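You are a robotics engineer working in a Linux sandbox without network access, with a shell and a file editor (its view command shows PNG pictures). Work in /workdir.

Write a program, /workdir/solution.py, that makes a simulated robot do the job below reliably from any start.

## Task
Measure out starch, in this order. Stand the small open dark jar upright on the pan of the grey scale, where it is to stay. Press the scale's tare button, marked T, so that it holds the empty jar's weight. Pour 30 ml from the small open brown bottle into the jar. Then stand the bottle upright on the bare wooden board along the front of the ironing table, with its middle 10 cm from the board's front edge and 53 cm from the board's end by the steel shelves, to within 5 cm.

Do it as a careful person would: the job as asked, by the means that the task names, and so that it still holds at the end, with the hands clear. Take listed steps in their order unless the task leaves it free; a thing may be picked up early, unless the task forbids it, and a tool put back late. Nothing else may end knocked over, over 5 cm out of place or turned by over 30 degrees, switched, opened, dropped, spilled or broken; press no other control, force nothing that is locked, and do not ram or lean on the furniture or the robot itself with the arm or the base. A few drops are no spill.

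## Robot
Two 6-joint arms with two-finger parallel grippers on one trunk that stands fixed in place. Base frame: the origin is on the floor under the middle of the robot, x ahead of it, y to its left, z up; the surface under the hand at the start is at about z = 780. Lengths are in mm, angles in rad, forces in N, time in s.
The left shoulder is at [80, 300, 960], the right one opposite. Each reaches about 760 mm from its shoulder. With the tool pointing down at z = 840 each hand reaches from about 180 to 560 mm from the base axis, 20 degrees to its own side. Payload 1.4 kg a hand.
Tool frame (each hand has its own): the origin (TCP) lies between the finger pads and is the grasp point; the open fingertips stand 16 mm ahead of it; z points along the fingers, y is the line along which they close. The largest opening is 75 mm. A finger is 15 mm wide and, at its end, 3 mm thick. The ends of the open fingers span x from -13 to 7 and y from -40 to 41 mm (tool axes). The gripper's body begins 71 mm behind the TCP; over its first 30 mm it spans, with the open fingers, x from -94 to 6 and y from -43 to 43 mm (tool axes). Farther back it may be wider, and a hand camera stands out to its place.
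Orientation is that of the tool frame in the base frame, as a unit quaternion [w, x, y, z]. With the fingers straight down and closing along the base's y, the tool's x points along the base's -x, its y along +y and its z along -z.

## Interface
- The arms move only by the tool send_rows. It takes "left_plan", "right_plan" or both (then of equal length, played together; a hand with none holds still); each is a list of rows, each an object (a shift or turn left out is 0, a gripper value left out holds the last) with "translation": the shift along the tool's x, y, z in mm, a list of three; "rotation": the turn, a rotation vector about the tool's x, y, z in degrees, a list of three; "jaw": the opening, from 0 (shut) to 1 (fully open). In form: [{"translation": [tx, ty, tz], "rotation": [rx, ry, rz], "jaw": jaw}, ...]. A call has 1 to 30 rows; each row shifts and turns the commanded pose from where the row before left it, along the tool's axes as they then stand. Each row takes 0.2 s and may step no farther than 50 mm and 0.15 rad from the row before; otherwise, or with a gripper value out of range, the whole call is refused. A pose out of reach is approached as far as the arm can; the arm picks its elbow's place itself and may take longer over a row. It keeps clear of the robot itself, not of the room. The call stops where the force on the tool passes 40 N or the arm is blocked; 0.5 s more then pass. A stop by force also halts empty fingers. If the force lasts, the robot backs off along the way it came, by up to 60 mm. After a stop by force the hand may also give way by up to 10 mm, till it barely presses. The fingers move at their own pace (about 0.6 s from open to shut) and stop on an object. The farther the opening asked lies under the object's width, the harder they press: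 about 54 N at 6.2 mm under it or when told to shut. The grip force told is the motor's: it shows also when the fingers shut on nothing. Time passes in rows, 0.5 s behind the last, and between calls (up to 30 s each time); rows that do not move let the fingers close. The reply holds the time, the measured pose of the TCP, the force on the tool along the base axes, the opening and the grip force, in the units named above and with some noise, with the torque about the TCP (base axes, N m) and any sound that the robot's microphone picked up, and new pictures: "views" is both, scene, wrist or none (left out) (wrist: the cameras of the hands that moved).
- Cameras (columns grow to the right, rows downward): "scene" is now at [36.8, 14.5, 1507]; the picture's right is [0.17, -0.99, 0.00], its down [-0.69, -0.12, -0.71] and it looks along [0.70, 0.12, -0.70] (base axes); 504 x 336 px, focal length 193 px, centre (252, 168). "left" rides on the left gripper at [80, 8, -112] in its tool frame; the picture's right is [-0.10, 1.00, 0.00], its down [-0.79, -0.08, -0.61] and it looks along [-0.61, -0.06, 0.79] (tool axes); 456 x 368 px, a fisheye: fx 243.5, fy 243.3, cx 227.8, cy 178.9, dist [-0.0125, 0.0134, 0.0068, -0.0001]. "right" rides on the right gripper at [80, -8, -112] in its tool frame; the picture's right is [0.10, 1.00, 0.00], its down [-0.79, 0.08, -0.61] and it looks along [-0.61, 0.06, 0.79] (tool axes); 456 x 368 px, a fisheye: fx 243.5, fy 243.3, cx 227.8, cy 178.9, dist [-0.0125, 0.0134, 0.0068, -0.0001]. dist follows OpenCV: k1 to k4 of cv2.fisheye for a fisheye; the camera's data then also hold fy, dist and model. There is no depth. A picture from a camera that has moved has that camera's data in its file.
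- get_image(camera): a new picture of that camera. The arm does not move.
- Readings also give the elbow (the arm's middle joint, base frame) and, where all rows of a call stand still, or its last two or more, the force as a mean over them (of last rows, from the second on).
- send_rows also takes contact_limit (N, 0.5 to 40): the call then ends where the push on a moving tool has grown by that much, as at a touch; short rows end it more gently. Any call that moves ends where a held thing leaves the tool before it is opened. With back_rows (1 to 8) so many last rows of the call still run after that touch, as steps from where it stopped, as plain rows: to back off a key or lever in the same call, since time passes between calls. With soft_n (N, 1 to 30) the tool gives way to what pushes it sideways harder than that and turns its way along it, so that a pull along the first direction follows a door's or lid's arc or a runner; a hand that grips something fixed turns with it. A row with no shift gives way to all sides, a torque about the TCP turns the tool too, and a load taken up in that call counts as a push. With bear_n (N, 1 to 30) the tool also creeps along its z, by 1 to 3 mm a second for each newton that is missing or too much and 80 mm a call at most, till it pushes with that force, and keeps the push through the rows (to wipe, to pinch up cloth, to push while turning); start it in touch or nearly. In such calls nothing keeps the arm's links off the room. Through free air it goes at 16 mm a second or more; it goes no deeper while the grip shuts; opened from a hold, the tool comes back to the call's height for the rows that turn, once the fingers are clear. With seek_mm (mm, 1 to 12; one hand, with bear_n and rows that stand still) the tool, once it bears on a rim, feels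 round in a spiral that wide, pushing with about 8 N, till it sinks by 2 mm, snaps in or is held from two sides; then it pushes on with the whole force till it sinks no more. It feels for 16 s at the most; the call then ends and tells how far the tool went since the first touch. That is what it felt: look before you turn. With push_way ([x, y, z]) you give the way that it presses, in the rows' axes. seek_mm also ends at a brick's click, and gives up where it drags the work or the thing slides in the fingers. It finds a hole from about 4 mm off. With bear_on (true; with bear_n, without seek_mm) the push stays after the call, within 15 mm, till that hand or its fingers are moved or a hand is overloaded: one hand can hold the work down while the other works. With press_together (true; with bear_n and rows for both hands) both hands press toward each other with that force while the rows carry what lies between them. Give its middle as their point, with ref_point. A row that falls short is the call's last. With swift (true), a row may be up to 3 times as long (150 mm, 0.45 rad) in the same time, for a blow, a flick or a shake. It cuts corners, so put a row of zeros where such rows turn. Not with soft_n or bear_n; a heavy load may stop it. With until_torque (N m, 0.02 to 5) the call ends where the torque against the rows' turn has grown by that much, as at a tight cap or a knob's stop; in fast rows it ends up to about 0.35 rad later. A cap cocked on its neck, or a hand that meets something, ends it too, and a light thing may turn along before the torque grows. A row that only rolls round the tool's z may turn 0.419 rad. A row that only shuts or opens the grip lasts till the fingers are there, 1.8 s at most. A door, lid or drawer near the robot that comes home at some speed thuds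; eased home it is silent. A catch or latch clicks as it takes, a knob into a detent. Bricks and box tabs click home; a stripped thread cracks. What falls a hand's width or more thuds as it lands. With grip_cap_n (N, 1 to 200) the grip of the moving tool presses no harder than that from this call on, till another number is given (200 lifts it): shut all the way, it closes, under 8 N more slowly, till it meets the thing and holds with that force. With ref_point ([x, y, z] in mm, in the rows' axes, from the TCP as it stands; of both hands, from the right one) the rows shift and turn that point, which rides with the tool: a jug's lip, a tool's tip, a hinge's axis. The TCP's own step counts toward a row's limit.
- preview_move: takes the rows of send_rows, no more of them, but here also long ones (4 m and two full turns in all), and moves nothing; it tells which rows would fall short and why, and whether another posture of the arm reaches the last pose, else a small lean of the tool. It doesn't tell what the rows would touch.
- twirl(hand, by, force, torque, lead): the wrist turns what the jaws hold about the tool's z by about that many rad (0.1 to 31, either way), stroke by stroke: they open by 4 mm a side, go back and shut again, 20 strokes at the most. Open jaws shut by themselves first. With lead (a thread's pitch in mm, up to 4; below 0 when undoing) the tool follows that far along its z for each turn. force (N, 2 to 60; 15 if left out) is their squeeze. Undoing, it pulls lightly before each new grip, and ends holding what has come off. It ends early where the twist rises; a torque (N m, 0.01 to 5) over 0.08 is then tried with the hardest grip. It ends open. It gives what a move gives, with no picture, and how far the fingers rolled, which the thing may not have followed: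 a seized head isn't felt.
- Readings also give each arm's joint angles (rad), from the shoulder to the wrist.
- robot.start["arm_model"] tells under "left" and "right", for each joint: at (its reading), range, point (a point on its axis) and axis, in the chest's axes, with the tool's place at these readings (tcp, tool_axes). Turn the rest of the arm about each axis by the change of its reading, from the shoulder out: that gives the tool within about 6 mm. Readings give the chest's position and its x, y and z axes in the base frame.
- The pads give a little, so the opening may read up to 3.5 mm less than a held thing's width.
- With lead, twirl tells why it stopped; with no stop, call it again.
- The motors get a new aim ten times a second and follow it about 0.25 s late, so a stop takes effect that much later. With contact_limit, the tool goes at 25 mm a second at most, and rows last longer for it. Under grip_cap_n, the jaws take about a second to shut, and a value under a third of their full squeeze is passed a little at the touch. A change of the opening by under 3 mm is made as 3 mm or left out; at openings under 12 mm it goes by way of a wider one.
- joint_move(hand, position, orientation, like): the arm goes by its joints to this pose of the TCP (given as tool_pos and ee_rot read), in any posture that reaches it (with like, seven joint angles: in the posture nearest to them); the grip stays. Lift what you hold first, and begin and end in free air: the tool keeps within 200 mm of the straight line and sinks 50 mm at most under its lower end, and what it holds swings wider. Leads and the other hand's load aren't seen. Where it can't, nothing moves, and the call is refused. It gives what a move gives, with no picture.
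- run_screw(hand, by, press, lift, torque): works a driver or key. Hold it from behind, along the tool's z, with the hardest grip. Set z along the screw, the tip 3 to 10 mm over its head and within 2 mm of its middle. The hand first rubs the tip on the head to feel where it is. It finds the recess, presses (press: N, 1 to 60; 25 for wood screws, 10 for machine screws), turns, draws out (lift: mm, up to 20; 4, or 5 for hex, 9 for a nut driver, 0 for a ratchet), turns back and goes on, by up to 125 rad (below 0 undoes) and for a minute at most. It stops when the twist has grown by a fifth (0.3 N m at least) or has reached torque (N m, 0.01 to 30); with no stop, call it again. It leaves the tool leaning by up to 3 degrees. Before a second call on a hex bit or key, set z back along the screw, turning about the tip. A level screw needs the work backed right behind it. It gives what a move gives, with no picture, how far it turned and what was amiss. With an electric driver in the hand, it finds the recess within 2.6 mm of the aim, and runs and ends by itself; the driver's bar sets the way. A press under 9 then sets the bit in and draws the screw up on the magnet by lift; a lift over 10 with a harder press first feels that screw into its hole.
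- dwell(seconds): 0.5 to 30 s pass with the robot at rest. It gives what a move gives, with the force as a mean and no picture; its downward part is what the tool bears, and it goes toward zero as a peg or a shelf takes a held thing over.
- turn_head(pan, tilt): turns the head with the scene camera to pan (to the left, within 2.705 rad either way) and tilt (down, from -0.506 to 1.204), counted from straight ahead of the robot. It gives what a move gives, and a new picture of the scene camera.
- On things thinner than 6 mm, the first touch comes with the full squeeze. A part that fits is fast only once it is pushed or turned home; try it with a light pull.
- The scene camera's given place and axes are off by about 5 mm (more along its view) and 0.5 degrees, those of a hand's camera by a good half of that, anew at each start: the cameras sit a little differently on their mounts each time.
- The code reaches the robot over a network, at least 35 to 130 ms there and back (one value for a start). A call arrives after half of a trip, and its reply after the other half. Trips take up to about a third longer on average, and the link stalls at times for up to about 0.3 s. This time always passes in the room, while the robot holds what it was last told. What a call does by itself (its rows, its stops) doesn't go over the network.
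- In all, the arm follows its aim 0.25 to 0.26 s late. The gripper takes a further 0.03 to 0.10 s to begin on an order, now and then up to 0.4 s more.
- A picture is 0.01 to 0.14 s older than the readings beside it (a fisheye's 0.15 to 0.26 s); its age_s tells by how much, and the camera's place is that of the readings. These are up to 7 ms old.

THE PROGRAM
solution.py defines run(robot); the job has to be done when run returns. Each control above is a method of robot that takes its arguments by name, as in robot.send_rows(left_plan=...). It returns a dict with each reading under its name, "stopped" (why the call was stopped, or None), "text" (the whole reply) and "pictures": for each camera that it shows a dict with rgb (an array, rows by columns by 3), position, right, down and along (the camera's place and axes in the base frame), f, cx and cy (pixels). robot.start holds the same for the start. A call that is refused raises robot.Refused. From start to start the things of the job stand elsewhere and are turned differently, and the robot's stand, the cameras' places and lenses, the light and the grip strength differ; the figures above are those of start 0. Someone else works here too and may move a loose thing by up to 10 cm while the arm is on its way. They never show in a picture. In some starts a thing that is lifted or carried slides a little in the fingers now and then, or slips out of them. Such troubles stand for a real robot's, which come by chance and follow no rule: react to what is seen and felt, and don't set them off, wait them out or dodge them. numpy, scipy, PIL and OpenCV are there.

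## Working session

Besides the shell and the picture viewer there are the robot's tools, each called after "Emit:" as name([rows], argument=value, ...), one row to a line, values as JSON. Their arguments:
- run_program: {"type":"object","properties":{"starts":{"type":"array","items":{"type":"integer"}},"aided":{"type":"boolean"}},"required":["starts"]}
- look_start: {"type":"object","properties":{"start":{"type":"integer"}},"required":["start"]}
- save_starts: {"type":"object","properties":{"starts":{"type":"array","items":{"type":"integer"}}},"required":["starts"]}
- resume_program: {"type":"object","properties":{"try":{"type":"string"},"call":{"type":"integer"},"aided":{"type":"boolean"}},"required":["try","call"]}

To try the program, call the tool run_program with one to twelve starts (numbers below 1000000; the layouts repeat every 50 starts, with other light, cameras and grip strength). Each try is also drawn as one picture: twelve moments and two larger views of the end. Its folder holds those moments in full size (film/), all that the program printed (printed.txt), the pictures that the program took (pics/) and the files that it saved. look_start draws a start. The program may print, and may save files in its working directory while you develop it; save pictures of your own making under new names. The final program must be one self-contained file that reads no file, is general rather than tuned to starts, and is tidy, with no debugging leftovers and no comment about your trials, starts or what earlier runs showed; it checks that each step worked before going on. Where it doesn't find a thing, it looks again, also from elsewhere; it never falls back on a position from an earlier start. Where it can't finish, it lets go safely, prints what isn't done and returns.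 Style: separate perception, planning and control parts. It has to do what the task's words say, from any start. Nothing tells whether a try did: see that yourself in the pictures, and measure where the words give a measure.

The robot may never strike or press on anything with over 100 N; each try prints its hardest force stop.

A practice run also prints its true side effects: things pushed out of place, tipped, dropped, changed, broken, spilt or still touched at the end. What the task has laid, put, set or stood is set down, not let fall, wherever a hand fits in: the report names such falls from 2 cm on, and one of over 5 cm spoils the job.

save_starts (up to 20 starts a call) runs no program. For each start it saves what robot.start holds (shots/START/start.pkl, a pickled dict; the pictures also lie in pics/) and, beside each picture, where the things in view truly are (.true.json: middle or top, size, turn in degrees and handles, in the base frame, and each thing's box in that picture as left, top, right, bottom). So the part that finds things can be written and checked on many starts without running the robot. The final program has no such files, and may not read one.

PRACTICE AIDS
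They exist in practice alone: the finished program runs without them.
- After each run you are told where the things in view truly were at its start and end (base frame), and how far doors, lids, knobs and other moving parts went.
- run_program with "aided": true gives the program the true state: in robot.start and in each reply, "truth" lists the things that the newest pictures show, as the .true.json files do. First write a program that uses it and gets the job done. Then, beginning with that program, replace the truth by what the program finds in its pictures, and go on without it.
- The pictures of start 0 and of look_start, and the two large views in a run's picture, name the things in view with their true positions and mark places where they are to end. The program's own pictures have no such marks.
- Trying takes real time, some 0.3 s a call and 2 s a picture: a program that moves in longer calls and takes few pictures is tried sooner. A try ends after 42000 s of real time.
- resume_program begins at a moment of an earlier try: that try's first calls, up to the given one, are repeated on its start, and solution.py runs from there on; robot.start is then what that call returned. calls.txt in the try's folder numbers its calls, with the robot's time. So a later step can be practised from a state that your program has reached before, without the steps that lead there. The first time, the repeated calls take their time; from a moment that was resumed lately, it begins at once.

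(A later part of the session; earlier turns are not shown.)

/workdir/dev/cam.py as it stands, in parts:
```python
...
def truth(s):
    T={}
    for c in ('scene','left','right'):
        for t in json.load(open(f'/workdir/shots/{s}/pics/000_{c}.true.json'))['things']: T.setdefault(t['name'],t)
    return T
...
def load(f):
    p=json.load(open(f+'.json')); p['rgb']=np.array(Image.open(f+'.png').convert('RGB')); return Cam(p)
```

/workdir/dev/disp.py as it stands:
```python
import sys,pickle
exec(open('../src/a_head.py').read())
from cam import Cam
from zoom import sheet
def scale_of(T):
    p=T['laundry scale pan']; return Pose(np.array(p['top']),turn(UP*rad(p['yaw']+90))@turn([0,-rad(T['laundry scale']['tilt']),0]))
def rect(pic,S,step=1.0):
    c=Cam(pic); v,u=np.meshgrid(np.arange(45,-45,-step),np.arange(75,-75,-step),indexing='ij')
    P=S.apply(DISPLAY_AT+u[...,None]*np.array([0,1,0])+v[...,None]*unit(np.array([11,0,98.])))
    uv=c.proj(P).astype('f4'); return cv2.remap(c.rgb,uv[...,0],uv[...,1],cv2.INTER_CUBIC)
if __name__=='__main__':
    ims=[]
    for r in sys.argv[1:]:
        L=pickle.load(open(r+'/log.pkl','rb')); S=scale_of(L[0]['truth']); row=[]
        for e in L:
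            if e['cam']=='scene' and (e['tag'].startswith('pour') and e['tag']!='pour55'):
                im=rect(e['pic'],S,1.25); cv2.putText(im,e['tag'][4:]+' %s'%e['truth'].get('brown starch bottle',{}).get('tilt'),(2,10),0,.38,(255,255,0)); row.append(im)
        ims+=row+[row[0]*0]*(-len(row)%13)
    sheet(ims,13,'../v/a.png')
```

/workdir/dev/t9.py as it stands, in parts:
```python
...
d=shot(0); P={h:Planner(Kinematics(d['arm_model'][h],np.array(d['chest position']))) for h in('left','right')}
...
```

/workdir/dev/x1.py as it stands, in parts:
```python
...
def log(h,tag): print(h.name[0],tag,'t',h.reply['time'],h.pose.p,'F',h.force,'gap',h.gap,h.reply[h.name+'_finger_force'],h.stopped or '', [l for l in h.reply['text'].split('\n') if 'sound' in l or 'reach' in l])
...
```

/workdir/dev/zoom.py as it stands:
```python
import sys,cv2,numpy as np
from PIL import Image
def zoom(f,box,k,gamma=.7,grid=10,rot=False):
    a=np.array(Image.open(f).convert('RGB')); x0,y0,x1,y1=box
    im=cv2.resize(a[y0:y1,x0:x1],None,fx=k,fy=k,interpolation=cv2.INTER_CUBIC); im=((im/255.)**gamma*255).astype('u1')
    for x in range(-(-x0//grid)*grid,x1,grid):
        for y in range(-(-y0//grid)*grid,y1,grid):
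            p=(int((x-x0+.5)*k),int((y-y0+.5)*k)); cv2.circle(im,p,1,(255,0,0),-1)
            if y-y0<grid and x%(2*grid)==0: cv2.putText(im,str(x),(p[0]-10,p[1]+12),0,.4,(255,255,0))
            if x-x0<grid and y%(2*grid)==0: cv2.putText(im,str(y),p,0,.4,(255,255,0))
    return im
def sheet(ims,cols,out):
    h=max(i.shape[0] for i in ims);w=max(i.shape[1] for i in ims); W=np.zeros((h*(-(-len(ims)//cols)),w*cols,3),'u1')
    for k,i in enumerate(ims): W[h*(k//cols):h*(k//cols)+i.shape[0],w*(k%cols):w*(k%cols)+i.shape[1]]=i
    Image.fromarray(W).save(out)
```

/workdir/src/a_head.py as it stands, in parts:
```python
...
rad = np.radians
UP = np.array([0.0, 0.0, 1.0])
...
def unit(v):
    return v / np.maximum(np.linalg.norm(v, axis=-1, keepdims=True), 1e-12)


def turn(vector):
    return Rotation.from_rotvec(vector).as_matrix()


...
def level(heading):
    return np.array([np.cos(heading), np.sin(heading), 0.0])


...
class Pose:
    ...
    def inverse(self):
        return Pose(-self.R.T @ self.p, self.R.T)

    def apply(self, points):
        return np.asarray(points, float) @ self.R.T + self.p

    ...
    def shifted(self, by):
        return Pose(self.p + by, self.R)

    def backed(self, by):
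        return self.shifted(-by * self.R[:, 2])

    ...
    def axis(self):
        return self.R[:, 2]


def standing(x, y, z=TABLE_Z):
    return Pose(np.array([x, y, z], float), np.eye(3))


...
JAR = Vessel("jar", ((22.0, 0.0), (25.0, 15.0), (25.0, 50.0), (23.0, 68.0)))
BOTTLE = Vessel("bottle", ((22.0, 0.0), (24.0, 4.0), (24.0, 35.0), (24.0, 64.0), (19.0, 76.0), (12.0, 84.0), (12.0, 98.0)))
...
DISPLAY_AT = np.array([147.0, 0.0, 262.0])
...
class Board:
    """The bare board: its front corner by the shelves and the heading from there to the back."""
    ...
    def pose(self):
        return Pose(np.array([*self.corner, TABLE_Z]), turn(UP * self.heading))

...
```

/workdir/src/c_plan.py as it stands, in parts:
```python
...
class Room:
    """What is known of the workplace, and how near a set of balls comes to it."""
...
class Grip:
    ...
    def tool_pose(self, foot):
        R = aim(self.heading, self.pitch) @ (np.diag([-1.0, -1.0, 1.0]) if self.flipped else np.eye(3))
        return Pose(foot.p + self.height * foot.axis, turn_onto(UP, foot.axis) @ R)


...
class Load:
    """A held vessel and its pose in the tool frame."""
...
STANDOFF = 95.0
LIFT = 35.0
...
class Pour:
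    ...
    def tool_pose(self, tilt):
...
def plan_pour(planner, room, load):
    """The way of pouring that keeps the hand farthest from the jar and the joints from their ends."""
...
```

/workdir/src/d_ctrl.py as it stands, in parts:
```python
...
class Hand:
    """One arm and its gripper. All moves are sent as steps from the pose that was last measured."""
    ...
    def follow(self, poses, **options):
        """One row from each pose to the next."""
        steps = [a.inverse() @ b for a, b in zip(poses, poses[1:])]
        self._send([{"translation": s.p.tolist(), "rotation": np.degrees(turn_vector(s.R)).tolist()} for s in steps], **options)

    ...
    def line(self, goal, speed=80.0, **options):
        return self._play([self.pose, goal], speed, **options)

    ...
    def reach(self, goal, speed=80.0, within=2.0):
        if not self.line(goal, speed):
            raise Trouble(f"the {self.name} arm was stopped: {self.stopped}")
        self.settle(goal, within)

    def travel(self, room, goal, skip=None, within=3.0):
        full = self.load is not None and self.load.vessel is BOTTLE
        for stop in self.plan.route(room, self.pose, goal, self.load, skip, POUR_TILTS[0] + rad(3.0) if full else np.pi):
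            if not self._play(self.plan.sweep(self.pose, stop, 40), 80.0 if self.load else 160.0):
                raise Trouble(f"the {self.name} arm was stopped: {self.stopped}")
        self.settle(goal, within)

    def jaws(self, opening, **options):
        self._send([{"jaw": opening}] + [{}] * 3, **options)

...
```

```bash
cd /workdir/dev; sed -i "s/S=scale_of(L\[0\]\['truth'\])/S=scale_of(truth(int(r.split('start')[1])))/; s/from cam import Cam/from cam import Cam,truth/" disp.py; python3 disp.py ../runs/005_start0 ../runs/005_start9 && cp ../v/a.png ../v/b.png; python3 disp.py ../runs/005_start13 ../runs/005_start17; cat ../runs/005_start0/printed.txt | tail -130 | head -100
```

```text
l pre t 94.8 [449.5 267.8 912.7] F [4.5 0.1 1.7] gap 75.0 0.0  []
snap 15 pre bottle left {'jar': ([583.0, -240.0, 924.0], 3), 'bot': ([497.0, 263.0, 829.0], 0)}
snap 16 near bottle left {'jar': ([583.0, -240.0, 924.0], 3), 'bot': ([497.0, 263.0, 829.0], 0)}
l at t 99.5 [496.7 263.3 829.2] F [-4.3  1.2  0.7] gap 75.0 0.2  []
snap 17 at bottle left {'jar': ([583.0, -240.0, 924.0], 3), 'bot': ([497.0, 263.0, 829.0], 0)}
l shut t 101.2 [498.4 262.9 829.3] F [-3.   1.9  1.6] gap 45.2 53.2  []
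snap 18 shut bottle left {'jar': ([583.0, -240.0, 924.0], 3), 'bot': ([498.0, 264.0, 829.0], 0)}
l lifted t 104.4 [498.2 262.9 866.1] F [-0.2  0.9 -2.7] gap 45.2 53.0  []
snap 19 held bottle left {'jar': ([583.0, -240.0, 924.0], 3), 'bot': ([498.0, 264.0, 865.0], 0)}
l over t 109.3 [395.6  70.5 863.9] F [ 6.1 -4.  -1.6] gap 45.2 53.2  []
snap 20 over bottle left {'jar': ([583.0, -240.0, 924.0], 3), 'bot': ([394.0, 69.0, 861.0], 0)}
l down t 111.2 [396.8  68.8 851.8] F [-0.3 -0.7  2. ] gap 45.2 52.9  []
l   step t 112.8 [397.1  68.4 847.5] F [ 0.5 -0.3  2. ] gap 45.2 53.2  []
l   step t 114.4 [396.8  68.  843.2] F [ 0.7 -0.2  1. ] gap 45.1 53.2  []
l   step t 116.0 [397.1  67.8 839.8] F [0.3 0.2 0.2] gap 45.1 53.4  []
l   step t 117.6 [396.5  68.7 835.7] F [0.2 0.  1. ] gap 45.1 53.0  []
l   step t 119.2 [396.6  68.7 830.6] F [-0.5 -0.2  2.7] gap 45.1 53.0  []
l   step t 120.8 [397.7  67.1 830.6] F [-0.6  0.6  2.9] gap 45.1 53.1  []
l open t 122.4 [397.6  67.5 828.8] F [0.1 0.8 1.9] gap 75.0 0.0  []
snap 21 left bottle left {'jar': ([583.0, -240.0, 924.0], 3), 'bot': ([398.0, 66.0, 829.0], 0)}
snap 22 after bottle left {'jar': ([583.0, -240.0, 924.0], 3), 'bot': ([398.0, 66.0, 829.0], 0)}
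snap 23 staged scene {'jar': ([583.0, -240.0, 924.0], 3), 'bot': ([398.0, 66.0, 829.0], 0)}
r pre t 138.8 [344.7  88.7 898.6] F [ -1.1 -10.3  -0.7] gap 75.0 0.0  []
snap 24 pre bottle right {'jar': ([583.0, -240.0, 924.0], 3), 'bot': ([398.0, 66.0, 829.0], 0)}
snap 25 near bottle right {'jar': ([583.0, -240.0, 924.0], 3), 'bot': ([398.0, 66.0, 829.0], 0)}
r at t 146.2 [397.3  65.6 821.6] F [-1.3 -2.2  0. ] gap 75.0 0.0  []
snap 26 at bottle right {'jar': ([583.0, -240.0, 924.0], 3), 'bot': ([398.0, 66.0, 829.0], 0)}
r shut t 147.9 [397.4  65.8 821.1] F [-0.8 -3.2  0.7] gap 44.7 54.0  []
snap 27 shut bottle right {'jar': ([583.0, -240.0, 924.0], 3), 'bot': ([397.0, 65.0, 829.0], 0)}
r lifted t 151.1 [398.3  67.1 856. ] F [ 3.   8.2 -3.1] gap 44.7 53.7  []
snap 28 held bottle right {'jar': ([583.0, -240.0, 924.0], 3), 'bot': ([398.0, 66.0, 863.0], 0)}
[ -30.  -103.5]
snap 29 prepour right {'jar': ([583.0, -240.0, 924.0], 3), 'bot': ([594.0, -195.0, 1001.0], 52)}
snap 30 pour55 right {'jar': ([582.0, -245.0, 924.0], 3), 'bot': ([593.0, -192.0, 962.0], 55)}
snap 31 pour55 scene {'jar': ([582.0, -245.0, 924.0], 3), 'bot': ([593.0, -192.0, 962.0], 55)}
head [0.5 1. ]
r tilt 60 59.77 t 167.9 [ 596.4 -181.4  966.5] F [ 4.5  1.6 -0.3] gap 44.7 53.8  []
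snap 32 pour60a scene {'jar': ([582.0, -245.0, 924.0], 3), 'bot': ([593.0, -191.0, 970.0], 60)}
snap 33 pour60b scene {'jar': ([582.0, -245.0, 924.0], 3), 'bot': ([593.0, -191.0, 970.0], 60)}
snap 34 pour60 right {'jar': ([582.0, -245.0, 924.0], 3), 'bot': ([593.0, -191.0, 970.0], 60)}
r tilt 64 63.54 t 172.3 [ 596.6 -180.8  968.2] F [5.7 1.8 1.2] gap 44.7 53.3  []
snap 35 pour64a scene {'jar': ([582.0, -245.0, 924.0], 3), 'bot': ([594.0, -191.0, 971.0], 64)}
snap 36 pour64b scene {'jar': ([582.0, -245.0, 924.0], 3), 'bot': ([593.0, -191.0, 971.0], 64)}
snap 37 pour64 right {'jar': ([582.0, -245.0, 924.0], 3), 'bot': ([593.0, -191.0, 971.0], 64)}
r tilt 67 66.95 t 176.7 [ 596.3 -180.5  971.1] F [ 2.9  0.7 -0.6] gap 44.7 53.2  []
snap 38 pour67a scene {'jar': ([582.0, -245.0, 924.0], 3), 'bot': ([593.0, -191.0, 974.0], 67)}
snap 39 pour67b scene {'jar': ([582.0, -245.0, 924.0], 3), 'bot': ([593.0, -191.0, 974.0], 67)}
r tilt 70 69.66 t 180.9 [ 595.9 -179.5  975.9] F [6.9 0.6 0.9] gap 44.7 53.5  []
snap 40 pour70a scene {'jar': ([582.0, -245.0, 924.0], 3), 'bot': ([593.0, -190.0, 978.0], 70)}
snap 41 pour70b scene {'jar': ([582.0, -245.0, 924.0], 3), 'bot': ([592.0, -190.0, 978.0], 70)}
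r tilt 71 70.61 t 185.2 [ 596.2 -179.9  976.2] F [6.  1.4 0. ] gap 44.7 53.2  []
snap 42 pour71a scene {'jar': ([582.0, -245.0, 924.0], 3), 'bot': ([593.0, -190.0, 978.0], 71)}
snap 43 pour71b scene {'jar': ([582.0, -245.0, 924.0], 3), 'bot': ([593.0, -190.0, 978.0], 71)}
r tilt 72 71.57 t 189.5 [ 596.2 -180.3  977.1] F [4.8 1.2 1.1] gap 44.7 52.9  []
snap 44 pour72a scene {'jar': ([582.0, -245.0, 924.0], 3), 'bot': ([593.0, -190.0, 979.0], 72)}
snap 45 pour72b scene {'jar': ([582.0, -245.0, 924.0], 3), 'bot': ([593.0, -191.0, 979.0], 72)}
snap 46 pour72 right {'jar': ([582.0, -245.0, 924.0], 3), 'bot': ([593.0, -191.0, 979.0], 72)}
r tilt 73 72.76 t 194.0 [ 594.7 -179.4  977.1] F [ 0.8  1.7 -1.6] gap 44.7 53.6  []
snap 47 pour73a scene {'jar': ([582.0, -245.0, 924.0], 3), 'bot': ([592.0, -190.0, 979.0], 73)}
snap 48 pour73b scene {'jar': ([582.0, -245.0, 924.0], 3), 'bot': ([592.0, -190.0, 979.0], 73)}
r tilt 74 73.54 t 198.4 [ 595.4 -179.4  978.9] F [5.8 0.7 0.7] gap 44.7 54.2  []
snap 49 pour74a scene {'jar': ([582.0, -245.0, 924.0], 3), 'bot': ([592.0, -190.0, 980.0], 74)}
snap 50 pour74b scene {'jar': ([582.0, -245.0, 924.0], 3), 'bot': ([592.0, -190.0, 980.0], 74)}
r tilt 75 74.53 t 202.8 [ 595.6 -178.5  979.1] F [ 0.1  0.8 -0.9] gap 44.7 53.2  []
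snap 51 pour75a scene {'jar': ([582.0, -245.0, 924.0], 3), 'bot': ([592.0, -189.0, 981.0], 75)}
snap 52 pour75b scene {'jar': ([582.0, -245.0, 924.0], 3), 'bot': ([592.0, -189.0, 981.0], 75)}
r tilt 76 75.63 t 207.1 [ 595.6 -178.9  979.7] F [-0.3  0.2 -1.2] gap 44.7 53.4  []
snap 53 pour76a scene {'jar': ([582.0, -245.0, 924.0], 3), 'bot': ([592.0, -189.0, 981.0], 76)}
snap 54 pour76b scene {'jar': ([582.0, -245.0, 924.0], 3), 'bot': ([592.0, -189.0, 981.0], 76)}
snap 55 pour76 right {'jar': ([582.0, -245.0, 924.0], 3), 'bot': ([592.0, -189.0, 981.0], 76)}
r tilt 77 76.65 t 211.5 [ 596.4 -179.1  980.2] F [6.  1.2 0.3] gap 44.7 53.0  []
snap 56 pour77a scene {'jar': ([582.0, -245.0, 924.0], 3), 'bot': ([593.0, -189.0, 981.0], 77)}
snap 57 pour77b scene {'jar': ([582.0, -245.0, 924.0], 3), 'bot': ([593.0, -189.0, 981.0], 77)}
r tilt 78 77.26 t 215.8 [ 596.8 -178.5  981.1] F [ 5.3  0.7 -1.2] gap 44.7 53.1  []
snap 58 pour78a scene {'jar': ([582.0, -245.0, 924.0], 3), 'bot': ([593.0, -189.0, 982.0], 78)}
snap 59 pour78b scene {'jar': ([582.0, -245.0, 924.0], 3), 'bot': ([593.0, -189.0, 982.0], 78)}
r tilt 79 78.51 t 220.0 [ 596.3 -179.1  983. ] F [6.  0.  0.8] gap 44.7 53.8  []
snap 60 pour79a scene {'jar': ([582.0, -245.0, 924.0], 3), 'bot': ([593.0, -189.0, 984.0], 79)}
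snap 61 pour79b scene {'jar': ([582.0, -245.0, 924.0], 3), 'bot': ([593.0, -189.0, 984.0], 79)}
r tilt 80 79.74 t 224.3 [ 596.3 -178.7  984.4] F [6.  1.3 0.6] gap 44.7 53.6  []
snap 62 pour80a scene {'jar': ([582.0, -245.0, 924.0], 3), 'bot': ([593.0, -189.0, 985.0], 80)}
snap 63 pour80b scene {'jar': ([582.0, -245.0, 924.0], 3), 'bot': ([593.0, -189.0, 985.0], 80)}
snap 64 pour80 right {'jar': ([582.0, -245.0, 924.0], 3), 'bot': ([593.0, -189.0, 985.0], 80)}
r tilt 81 80.48 t 228.7 [ 595.6 -178.4  984. ] F [-2.5  0.3 -2. ] gap 44.5 53.9  []
snap 65 pour81a scene {'jar': ([582.0, -245.0, 924.0], 3), 'bot': ([592.0, -189.0, 984.0], 81)}
snap 66 pour81b scene {'jar': ([582.0, -245.0, 924.0], 3), 'bot': ([592.0, -189.0, 985.0], 81)}
r tilt 82 81.74 t 233.0 [ 596.3 -178.4  985.2] F [ 3.9  0.6 -1. ] gap 44.5 53.2  []
snap 67 pour82a scene {'jar': ([582.0, -245.0, 924.0], 3), 'bot': ([593.0, -189.0, 985.0], 82)}
snap 68 pour82b scene {'jar': ([582.0, -245.0, 924.0], 3), 'bot': ([593.0, -189.0, 985.0], 82)}
r tilt 83 82.53 t 237.3 [ 596.2 -179.2  986.2] F [5.2 0.7 0.1] gap 44.5 53.8  []
snap 69 pour83a scene {'jar': ([582.0, -245.0, 924.0], 3), 'bot': ([593.0, -190.0, 986.0], 83)}
snap 70 pour83b scene {'jar': ([582.0, -245.0, 924.0], 3), 'bot': ([592.0, -190.0, 986.0], 83)}
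r tilt 84 83.49 t 241.6 [ 595.6 -179.   987.4] F [ 6.9  0.1 -0.4] gap 44.5 53.2  []
snap 71 pour84a scene {'jar': ([582.0, -245.0, 924.0], 3), 'bot': ([592.0, -189.0, 987.0], 84)}
snap 72 pour84b scene {'jar': ([582.0, -245.0, 924.0], 3), 'bot': ([592.0, -189.0, 987.0], 84)}
snap 73 pour84 right {'jar': ([582.0, -245.0, 924.0], 3), 'bot': ([592.0, -189.0, 987.0], 84)}
r tilt 85 84.38 t 246.0 [ 595.  -179.1  988.8] F [ 3.8  0.3 -0.1] gap 44.5 53.6  []
snap 74 pour85a scene {'jar': ([582.0, -245.0, 924.0], 3), 'bot': ([591.0, -189.0, 989.0], 85)}
snap 75 pour85b scene {'jar': ([582.0, -245.0, 924.0], 3), 'bot': ([591.0, -189.0, 989.0], 85)}
r tilt 86 85.68 t 250.3 [ 595.7 -178.4  990. ] F [5.3 1.1 1.9] gap 44.5 52.8  []
```

View /workdir/v/b.png

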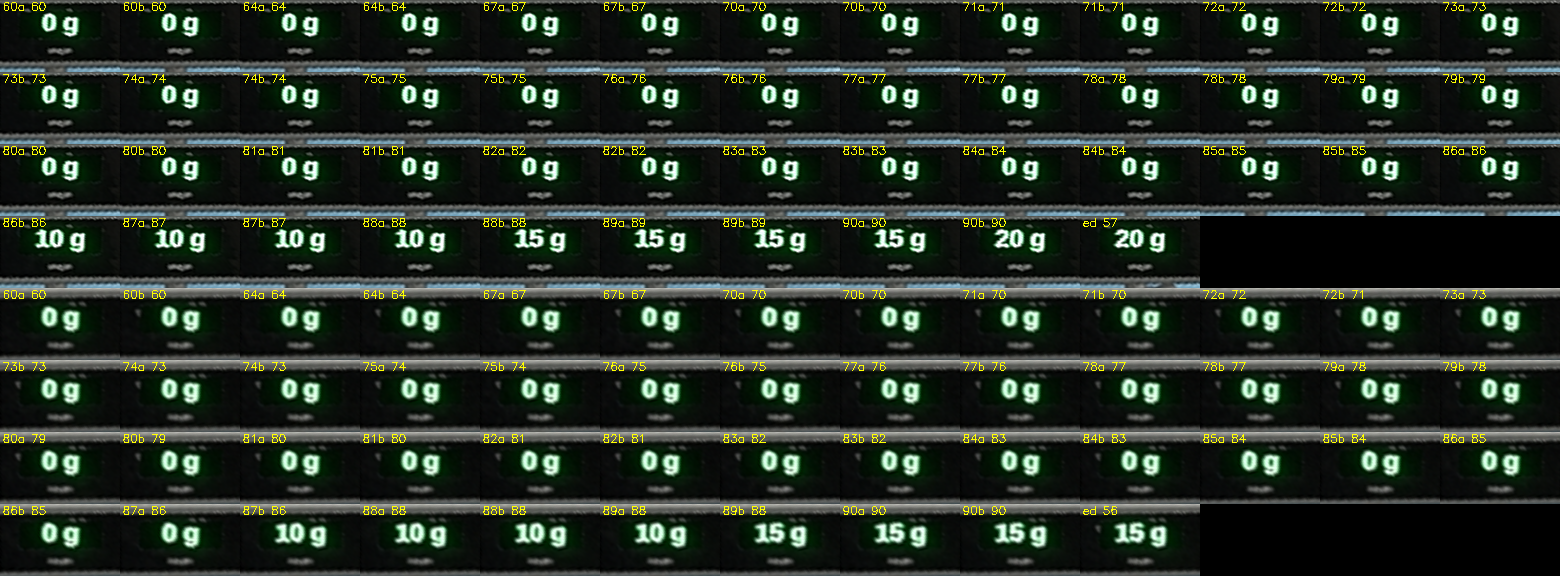

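View /workdir/v/a.png

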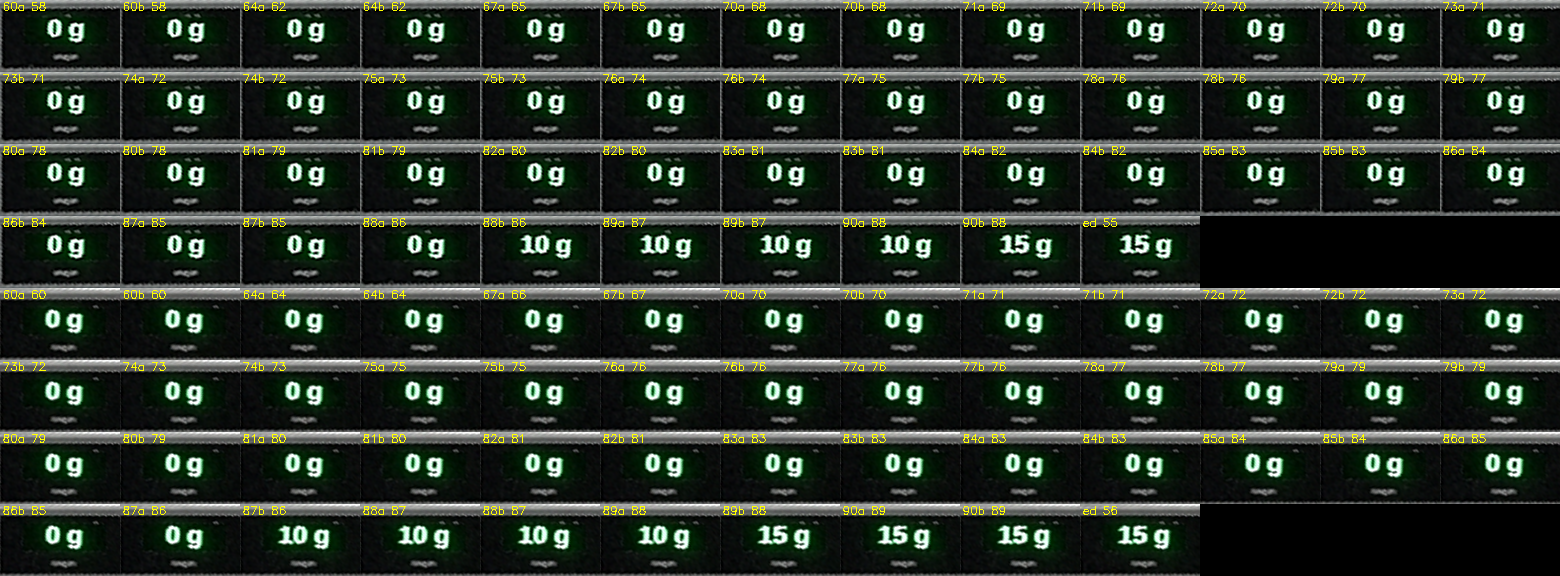

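```bash
cd /workdir/dev; cat > t11.py <<'E'
import pickle,numpy as np,cv2
from zoom import sheet
ims=[]
for s in (0,9,13,17):
    L=pickle.load(open(f'../runs/005_start{s}/log.pkl','rb'))
    for e in L:
        if e['cam']=='right' and e['tag'] in('pour80','pour84','pour88'):
            a=((e['pic']['rgb']/255.)**.7*255).astype('u1')
            a=cv2.resize(np.ascontiguousarray(a[40:240,100:360]),None,fx=2,fy=2,interpolation=cv2.INTER_CUBIC); cv2.putText(a,f"{s} {e['tag']}",(30,14),0,.5,(255,255,0)); ims.append(a)
sheet(ims,3,'../v/a.png')
e=[e for e in L if e['tag']=='pour88'][0]; print(e['truth'])
E
python3 t11.py; ls ../runs/005_start0 ../runs/005_start0/film; tail -5 ../runs/005_start0/calls.txt
```

```text
{'small dark jar': {'name': 'small dark jar', 'centre': [533.0, -192.0, 925.0], 'size': [50.0, 50.0, 68.0], 'yaw': 159.0, 'tilt': 3, 'foot_top_z': [890.0, 961.0]}, 'laundry scale pan': {'name': 'laundry scale pan', 'top': [593.0, -159.0, 894.0], 'size': [296.0, 220.0], 'yaw': -97.0}, 'laundry scale tare button': {'name': 'laundry scale tare button', 'centre': [426.0, -200.0, 845.0], 'handles': [[425.0, -199.0, 846.0]], 'moves': 'slides', 'axis': [0.56, -0.07, -0.83], 'now': -0.0, 'shut_open': [0.0, 2.0]}, 'brown starch bottle': {'name': 'brown starch bottle', 'centre': [537.0, -140.0, 993.0], 'size': [48.0, 48.0, 98.0], 'yaw': 172.0, 'tilt': 87, 'foot_top_z': [957.0, 1029.0]}, 'bare front board': {'name': 'bare front board', 'top': [410.0, 20.0, 780.0], 'size': [1200.0, 250.0], 'yaw': -90.0}, 'laundry scale': {'name': 'laundry scale', 'centre': [567.0, -156.0, 998.0], 'size': [320.0, 360.0, 420.0], 'yaw': -97.0, 'tilt': 3, 'foot_top_z': [779.0, 1217.0]}, 'maroon wrap': {'name': 'maroon wrap', 'centre': [805.0, -143.0, 857.0], 'corners': [[939.0, 12.0, 836.0],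 [713.0, 42.0, 822.0], [685.0, -323.0, 811.0], [866.0, -307.0, 824.0]], 'top_z': 898.0, 'own_corners': [[734.0, 40.0, 833.0], [717.0, -318.0, 835.0], [712.0, -316.0, 836.0], [741.0, 37.0, 844.0]], 'lies_open': 0.21}, 'green scarf': {'name': 'green scarf', 'centre': [798.0, -140.0, 839.0], 'corners': [[937.0, 11.0, 831.0], [711.0, 43.0, 809.0], [692.0, -323.0, 812.0], [847.0, -308.0, 826.0]], 'top_z': 876.0, 'own_corners': [[731.0, 39.0, 821.0], [692.0, -323.0, 812.0], [709.0, -311.0, 820.0], [738.0, 37.0, 826.0]], 'lies_open': 0.19}, 'cream shawl': {'name': 'cream shawl', 'centre': [830.0, -130.0, 881.0], 'corners': [[964.0, 7.0, 830.0], [724.0, 40.0, 883.0], [715.0, -264.0, 871.0], [914.0, -301.0, 816.0]], 'top_z': 929.0, 'own_corners': [[742.0, 35.0, 870.0], [720.0, -259.0, 890.0], [720.0, -258.0, 900.0], [744.0, 30.0, 878.0]], 'lies_open': 0.22}, 'striped towel': {'name': 'striped towel', 'centre': [812.0, -143.0, 816.0], 'corners': [[981.0, 9.0, 817.0], [729.0, 37.0, 802.0], [676.0, -305.0, 795.0], [887.0, -324.0, 787.0]], 'top_z': 858.0, 'own_corners': [[748.0, 42.0, 813.0], [696.0, -308.0, 803.0], [700.0, -309.0, 808.0], [760.0, 34.0, 824.0]], 'lies_open': 0.22}, 'navy towel': {'name': 'navy towel', 'centre': [879.0, -107.0, 794.0], 'corners': [[1038.0, -265.0, 787.0], [1014.0, 69.0, 784.0], [719.0, 40.0, 788.0], [749.0, -265.0, 783.0]], 'top_z': 824.0, 'own_corners': [[748.0, 50.0, 790.0], [781.0, -270.0, 788.0], [788.0, -272.0, 794.0], [752.0, 44.0, 797.0]], 'lies_open': 0.26}, 'iron rest': {'name': 'iron rest', 'centre': [610.0, 527.0, 793.0], 'size': [270.0, 136.0, 26.0], 'yaw': -90.0, 'tilt': 0, 'foot_top_z': [780.0, 806.0]}, "small jar's cap": {'name': "small jar's cap", 'centre': [640.0, 337.0, 787.0], 'size': [53.0, 52.0, 14.0], 'yaw': -90.0, 'tilt': 0, 'foot_top_z':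 [780.0, 794.0]}, "starch bottle's cap": {'name': "starch bottle's cap", 'centre': [660.0, 237.0, 787.0], 'size': [29.0, 28.0, 14.0], 'yaw': -90.0, 'tilt': 0, 'foot_top_z': [780.0, 794.0]}}
../runs/005_start0:
calls.txt
film
film.png
log.pkl
pics
printed.txt
solution.py

../runs/005_start0/film:
00_0s.png
01_63s.png
02_164s.png
03_188s.png
04_210s.png
05_223s.png
06_241s.png
07_254s.png
08_262s.png
09_268s.png
10_306s.png
11_312s.png
248 306.3 s send_rows
249 310.1 s send_rows
250 310.9 s send_rows
251 312.2 s turn_head
252 312.4 s get_image
```

View /workdir/v/a.png

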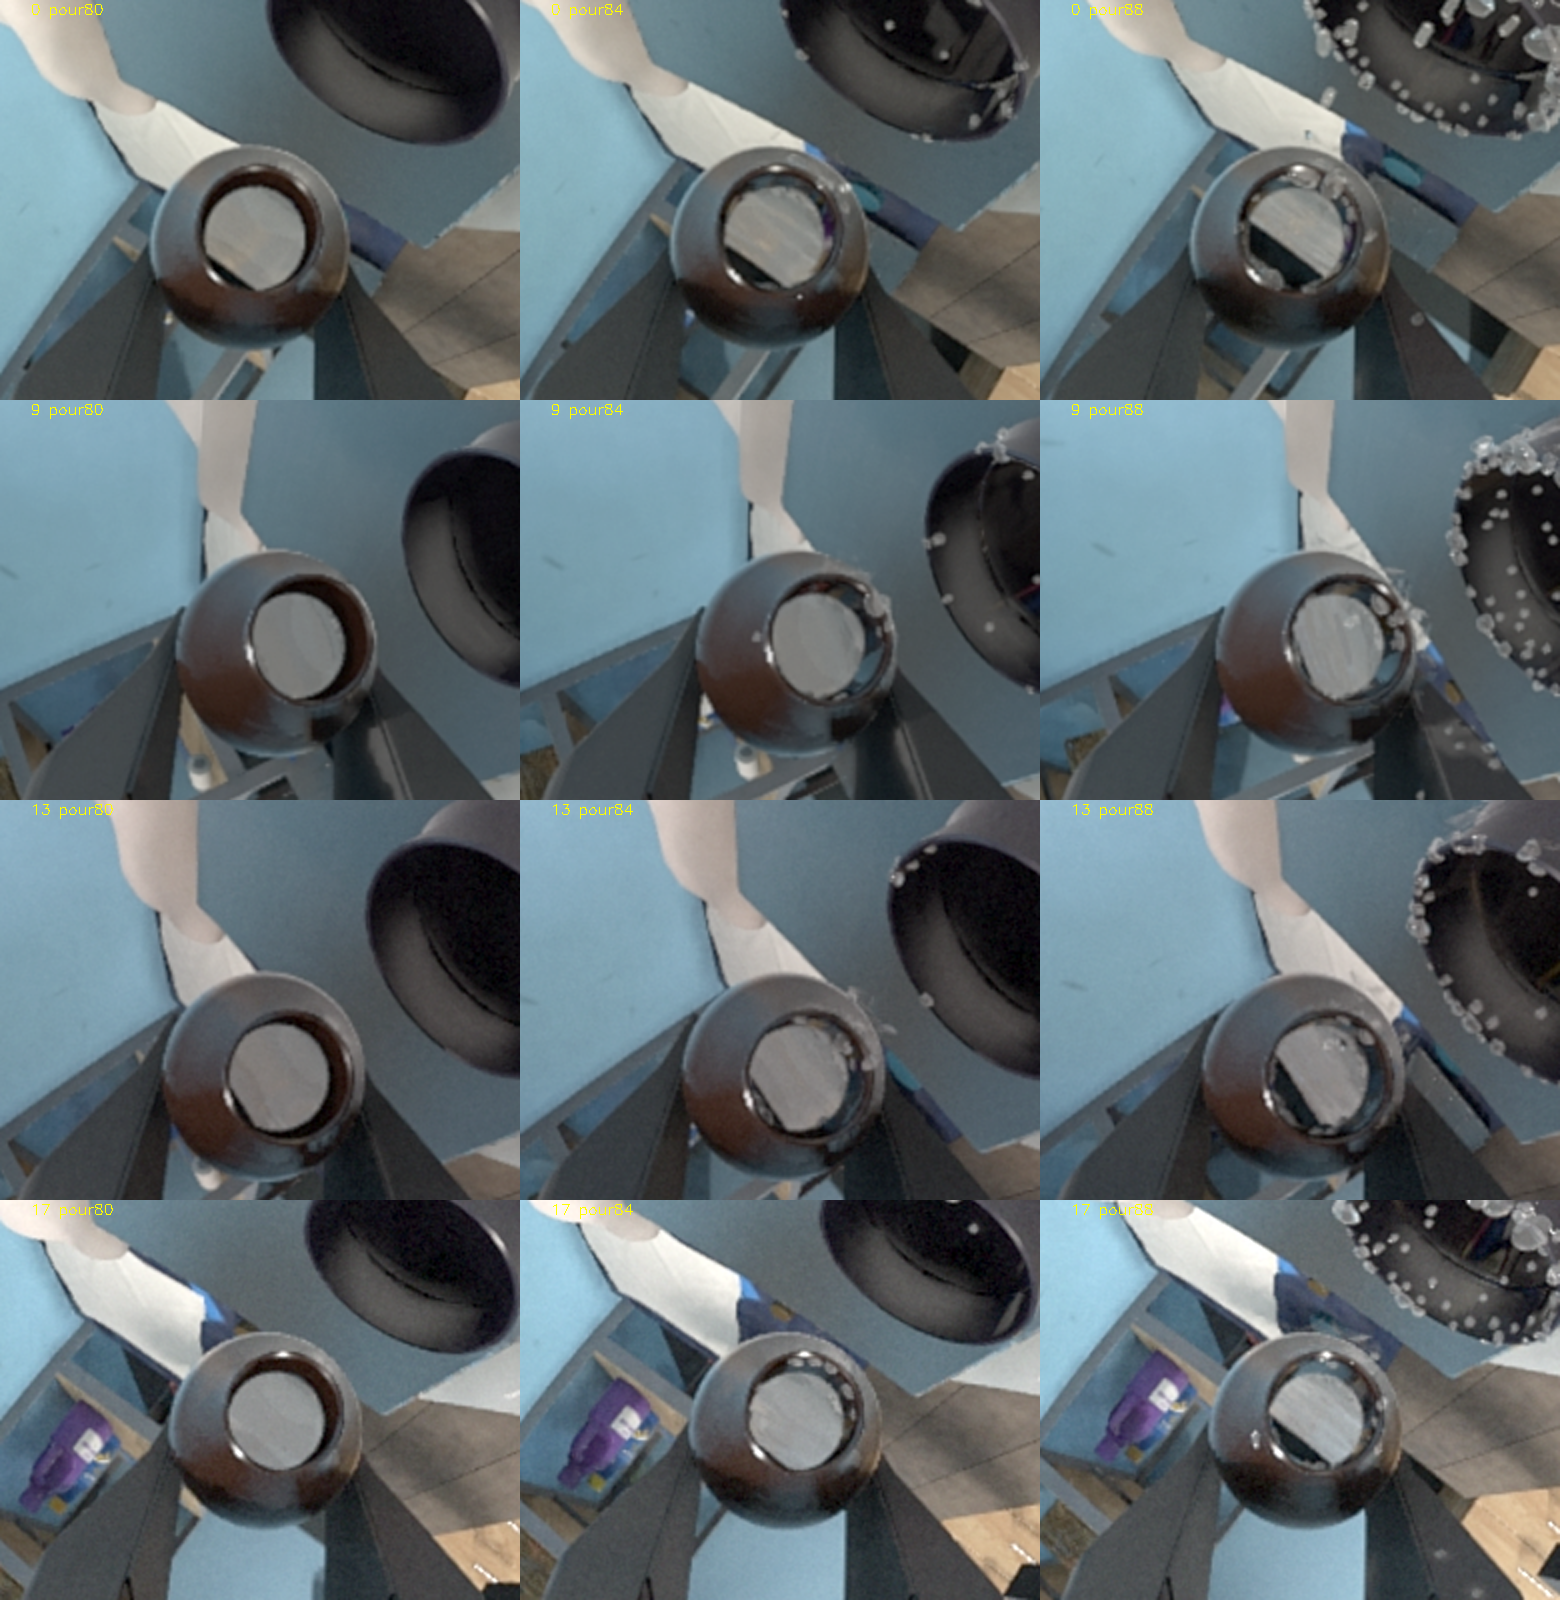

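View /workdir/runs/005_start9/film.png

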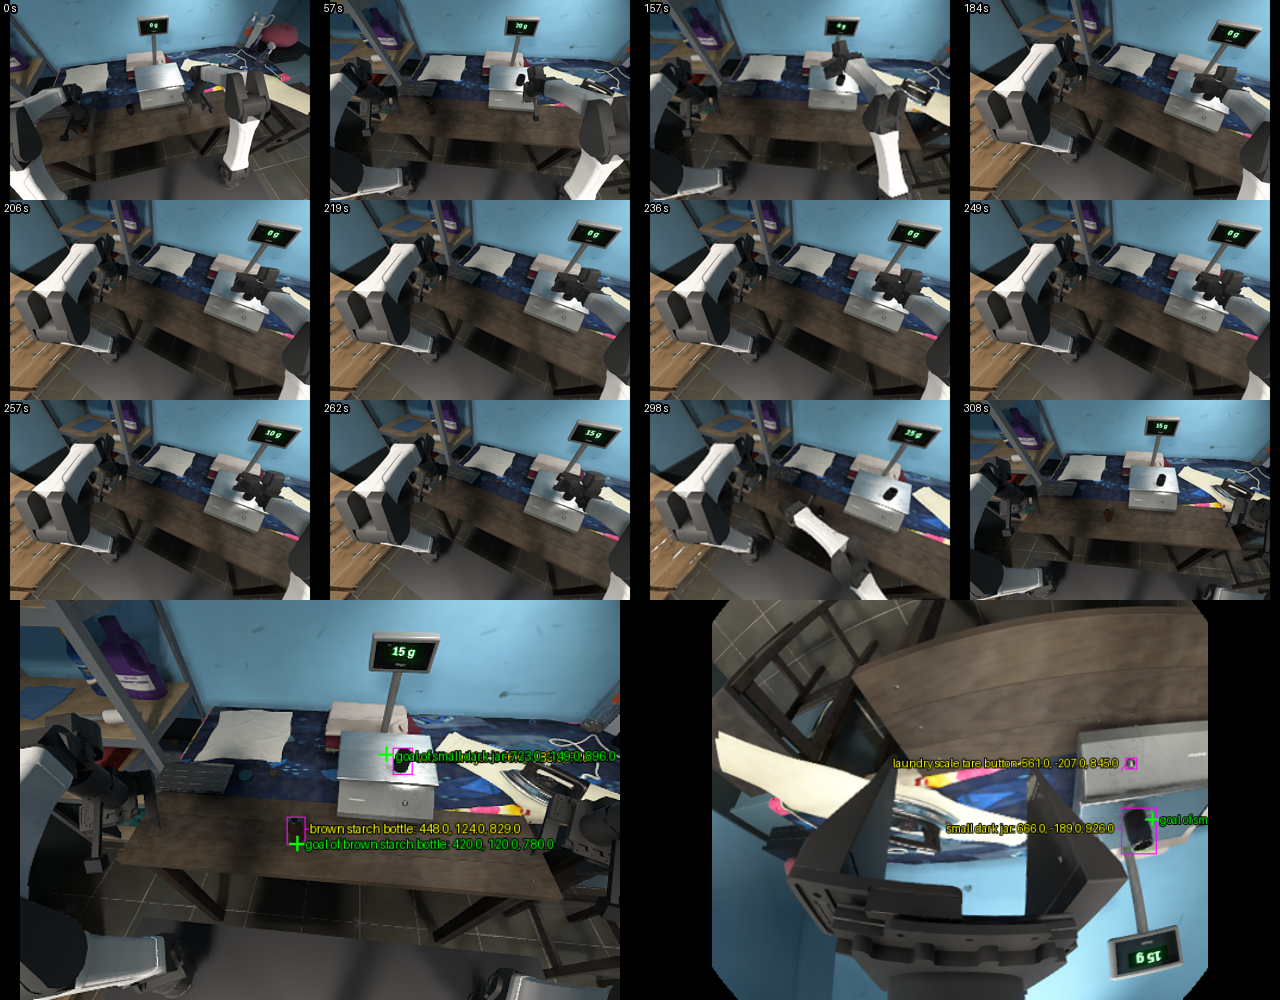

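```bash
cd /workdir; awk '$2>144 && $2<170' runs/005_start0/calls.txt; python3 -c "
from PIL import Image
print(Image.open('runs/005_start0/film/08_262s.png').size)
import pickle
s=pickle.load(open('shots/0/start.pkl','rb')); print(s.keys())"
```

```text
104 144.6 s send_rows
105 145.4 s send_rows
106 146.2 s send_rows
107 146.2 s get_image
108 147.9 s send_rows
109 147.9 s get_image
110 150.2 s send_rows
111 151.1 s send_rows
112 151.2 s get_image
113 153.9 s send_rows
114 159.4 s send_rows
115 160.2 s send_rows
116 161.0 s send_rows
117 161.9 s send_rows
118 161.9 s get_image
119 163.8 s send_rows
120 164.6 s send_rows
121 165.3 s send_rows
122 165.4 s get_image
123 165.5 s get_image
124 166.9 s turn_head
125 167.9 s send_rows
126 168.0 s get_image
(640, 400)
dict_keys(['stopped', 'text', 'time', 'left_tool_pos', 'left_ee_rot', 'left_wrist_force', 'left_moment', 'left_finger_gap', 'left_finger_force', 'left_joint angles', 'left_elbow', 'right_tool_pos', 'right_ee_rot', 'right_wrist_force', 'right_moment', 'right_finger_gap', 'right_finger_force', 'right_joint angles', 'right_elbow', 'chest position', 'chest axes', 'head pan, tilt', 'pictures', 'arm_model'])
```

```bash
cd /workdir; python3 - <<'E'
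import pickle,json
s=pickle.load(open('shots/0/start.pkl','rb'))
open('dev/model0.py','w').write('MODEL='+repr(json.loads(json.dumps(s['arm_model'],default=lambda a:a.tolist())))+'\n')
E
cat > dev/x2.py <<'E'

np.set_printoptions(precision=1,suppress=True,linewidth=170)
import pickle
def things(r): return {t['name']:t for t in r.get('truth',[])}
NAME={JAR:'small dark jar',BOTTLE:'brown starch bottle'}
LOG=[]
def snap(robot,cam,tag,hand=None):
    r=robot.get_image(camera=cam); T=things(r)
    LOG.append(dict(tag=tag,cam=cam,pic=r['pictures'][cam],truth=T,pose=(hand.pose.p,hand.pose.R) if hand else None,gap=hand.gap if hand else None)); return T
def run(robot):
    try: job(robot)
    finally: pickle.dump(LOG,open('log.pkl','wb'))
def job(robot):
    print(list(robot.start.keys()))
    robot.start.setdefault('arm_model',MODEL)
    R=Hand(robot,'right'); T=snap(robot,'scene','first')
    b=T['bare front board']['top']; board=Board(np.array([b[0]-140,b[1]+630.]),0.)
    p=T['laundry scale pan']; scale=Pose(np.array(p['top']),turn(UP*rad(p['yaw']+90))@turn([0,-rad(T['laundry scale']['tilt']),0]))
    jar=Pose(np.array(T[NAME[JAR]]['centre'])-34*scale.axis,scale.R); spot=standing(*T[NAME[BOTTLE]]['centre'][:2])
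    room=Room(board,scale,{JAR:jar,BOTTLE:spot}); R.load=Load(BOTTLE,R.pose.inverse()@spot); start=R.pose
    R.reach(R.pose.shifted(UP*LIFT),40)
    pour=plan_pour(R.plan,room,R.load)
    R.travel(room,pour.tool_pose(rad(52)).shifted(UP*50))
    pic=LOG[0]['pic']; d=unit(room.scale.apply(DISPLAY_AT)-[30,0,1495]); want=unit(np.array([175/pic['f'],-110/pic['f'],1]))
    def res(x):
        al=np.array([np.cos(x[1])*np.cos(x[0]),np.cos(x[1])*np.sin(x[0]),-np.sin(x[1])]); ri=np.array([np.sin(x[0]),-np.cos(x[0]),0]); return np.array([d@ri,d@np.cross(al,ri),d@al])-want
    x=least_squares(res,[.5,.9]).x; robot.turn_head(pan=float(x[0]),tilt=float(min(x[1],1.2)))
    R.reach(pour.tool_pose(rad(72)).shifted(UP*15),40)
    T=snap(robot,'right','high',R); err=np.array(T[NAME[BOTTLE]]['centre'])-(R.pose@R.load.pose).apply(UP*49); print('err',err,T[NAME[BOTTLE]]['tilt'])
    pour=replace(pour,lip=jar.apply(UP*68)+UP*ABOVE-level(pour.heading)*BEFORE-err)
    R.reach(pour.tool_pose(rad(76)),20,1.0); last=76
    def report(t):
        T=snap(robot,'right',f'pour{t}',R); b=R.pose@R.load.pose; sp=unit(-UP+b.axis*b.axis[2]); j=np.array(T[NAME[JAR]]['centre'])
        lip=np.array(T[NAME[BOTTLE]]['centre'])+49*b.axis+12*sp-(j+34*scale.axis)
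        print(t,T[NAME[BOTTLE]]['tilt'],'lip',lip@np.column_stack([level(pour.heading),level(pour.heading+np.pi/2),UP]),'jar',j,'t',R.reply['time'])
    report(76)
    for t,rows,wait,look in PLAN:
        R.follow([pour.tool_pose(rad(a)) for a in np.linspace(last,t,rows+1)]); last=t
        if wait: R.wait(wait)
        if 'w' in look: report(t)
        if 's' in look: snap(robot,'scene',f'pour{t}',R)
    R.follow([pour.tool_pose(rad(a)) for a in np.linspace(last,74,BACK+1)]); report(74)
    R.reach(pour.tool_pose(rad(72)).shifted(UP*25),40); R.reach(pour.tool_pose(rad(52)).shifted(UP*50),40); snap(robot,'scene','poured'); snap(robot,'right','poured',R)
    R.travel(room,start.shifted(UP*LIFT)); R.line(start.shifted(UP*2),20); R.jaws(1.0); R.line(R.pose.backed(STANDOFF))
E
cat > dev/mk2.sh <<'E'
cd /workdir; (cat src/a_head.py src/c_plan.py src/d_ctrl.py dev/model0.py dev/x2.py; echo "$1") > solution.py
E
sh dev/mk2.sh "ABOVE,BEFORE,BACK=10,8,8; PLAN=[(t,2,2.0,'ws' if t%2==0 else '') for t in range(78,96)]"
```

```text
(no output)
```

Emit:
resume_program(try="005_start0", call=109, aided=true)

```text
start 0: the program ran to its end; ended at 266 s after 86 calls; force stops 0; side effects: none; picture: runs/006_start0/film.png
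truly, at the start (base frame, mm): small dark jar middle [467.0, 100.0, 814.0], turned 7.0 degrees; laundry scale pan top [641.0, -206.0, 893.0], turned -95.0 degrees; laundry scale tare button middle [475.0, -252.0, 845.0], slid to -0.0 (shut 0.0, open 2.0); brown starch bottle middle [497.0, 263.0, 829.0], turned -176.0 degrees; bare front board top [410.0, -30.0, 780.0], turned -90.0 degrees; iron rest middle [610.0, 414.0, 793.0], turned -90.0 degrees; laundry scale middle [617.0, -203.0, 997.0], turned -95.0 degrees; small jar's cap middle [640.0, 224.0, 787.0], turned -90.0 degrees; starch bottle's cap middle [660.0, 124.0, 787.0], turned -90.0 degrees
truly, at the end (base frame, mm): small dark jar middle [583.0, -240.0, 924.0], turned -30.0 degrees; laundry scale pan top [641.0, -205.0, 893.0], turned -95.0 degrees; laundry scale tare button middle [475.0, -252.0, 845.0], slid to -0.0 (shut 0.0, open 2.0); brown starch bottle middle [399.0, 66.0, 829.0], turned 154.0 degrees; bare front board top [410.0, -30.0, 780.0], turned -90.0 degrees; starch bottle's cap middle [660.0, 124.0, 787.0], turned -90.0 degrees; small jar's cap middle [640.0, 224.0, 787.0], turned -90.0 degrees; iron rest middle [610.0, 414.0, 793.0], turned -90.0 degrees; laundry scale middle [617.0, -203.0, 997.0], turned -95.0 degrees
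truly, parts that move: laundry scale tare button slides from 0 (shut) to 2 (open) mm: -0 at the start, -0 to 2 on the way, -0 at the end
['stopped', 'text', 'time', 'left_tool_pos', 'left_ee_rot', 'left_wrist_force', 'left_moment', 'left_finger_gap', 'left_finger_force', 'left_joint angles', 'left_elbow', 'right_tool_pos', 'right_ee_rot', 'right_wrist_force', 'right_moment', 'right_finger_gap', 'right_finger_force', 'right_joint angles', 'right_elbow', 'chest position', 'chest axes', 'head pan, tilt', 'taken', 'truth', 'pictures', 'arm_model']
err [-0.6 -3.8 -0.9] 73
76 76 lip [-7.8 -0.9 12.2] jar [ 583. -240.  924.] t 174.1
78 78 lip [-9.   0.2 12.6] jar [ 583. -240.  924.] t 177.8
80 80 lip [-9.8 -1.1 11.9] jar [ 583. -240.  924.] t 185.2
82 82 lip [-10.2  -0.4  12.4] jar [ 583. -240.  924.] t 192.6
84 84 lip [-9.7  0.7 12.4] jar [ 583. -240.  924.] t 200.0
86 86 lip [-10.9   0.4  12.8] jar [ 583. -240.  924.] t 207.3
88 88 lip [-10.5   1.8  13.1] jar [ 583. -240.  924.] t 214.7
90 90 lip [-10.9   1.6  14.3] jar [ 583. -240.  924.] t 222.1
92 92 lip [-11.2   0.9  14.3] jar [ 583. -240.  924.] t 229.6
94 95 lip [-12.2   2.6  14.5] jar [ 583. -240.  924.] t 236.9
74 76 lip [-7.8  2.7 25. ] jar [ 583. -240.  924.] t 243.2
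```

```bash
cd /workdir/dev; cat > pv.py <<'E'
import sys,pickle,numpy as np,cv2
from disp import *
r=sys.argv[1]; L=pickle.load(open(r+'/log.pkl','rb')); S=scale_of(truth(int(r.split('start')[1])%50)); ims=[]
D={e['tag']:rect(e['pic'],S,1.25) for e in L if e['cam']=='scene'}
for e in L:
    if e['cam']=='right' and e['tag'] not in ('high','pour76','pour78'):
        a=((e['pic']['rgb']/255.)**.7*255).astype('u1')
        a=cv2.resize(np.ascontiguousarray(a[0:220,130:410]),None,fx=1.4,fy=1.4,interpolation=cv2.INTER_CUBIC); cv2.putText(a,f"{e['tag']}",(10,14),0,.5,(255,255,0))
        if e['tag'] in D: a[-50:,:120]=D[e['tag']][:50]
        ims.append(a)
sheet(ims,4,'../v/a.png')
E
python3 pv.py ../runs/006_start0
```

```text
(no output)
```

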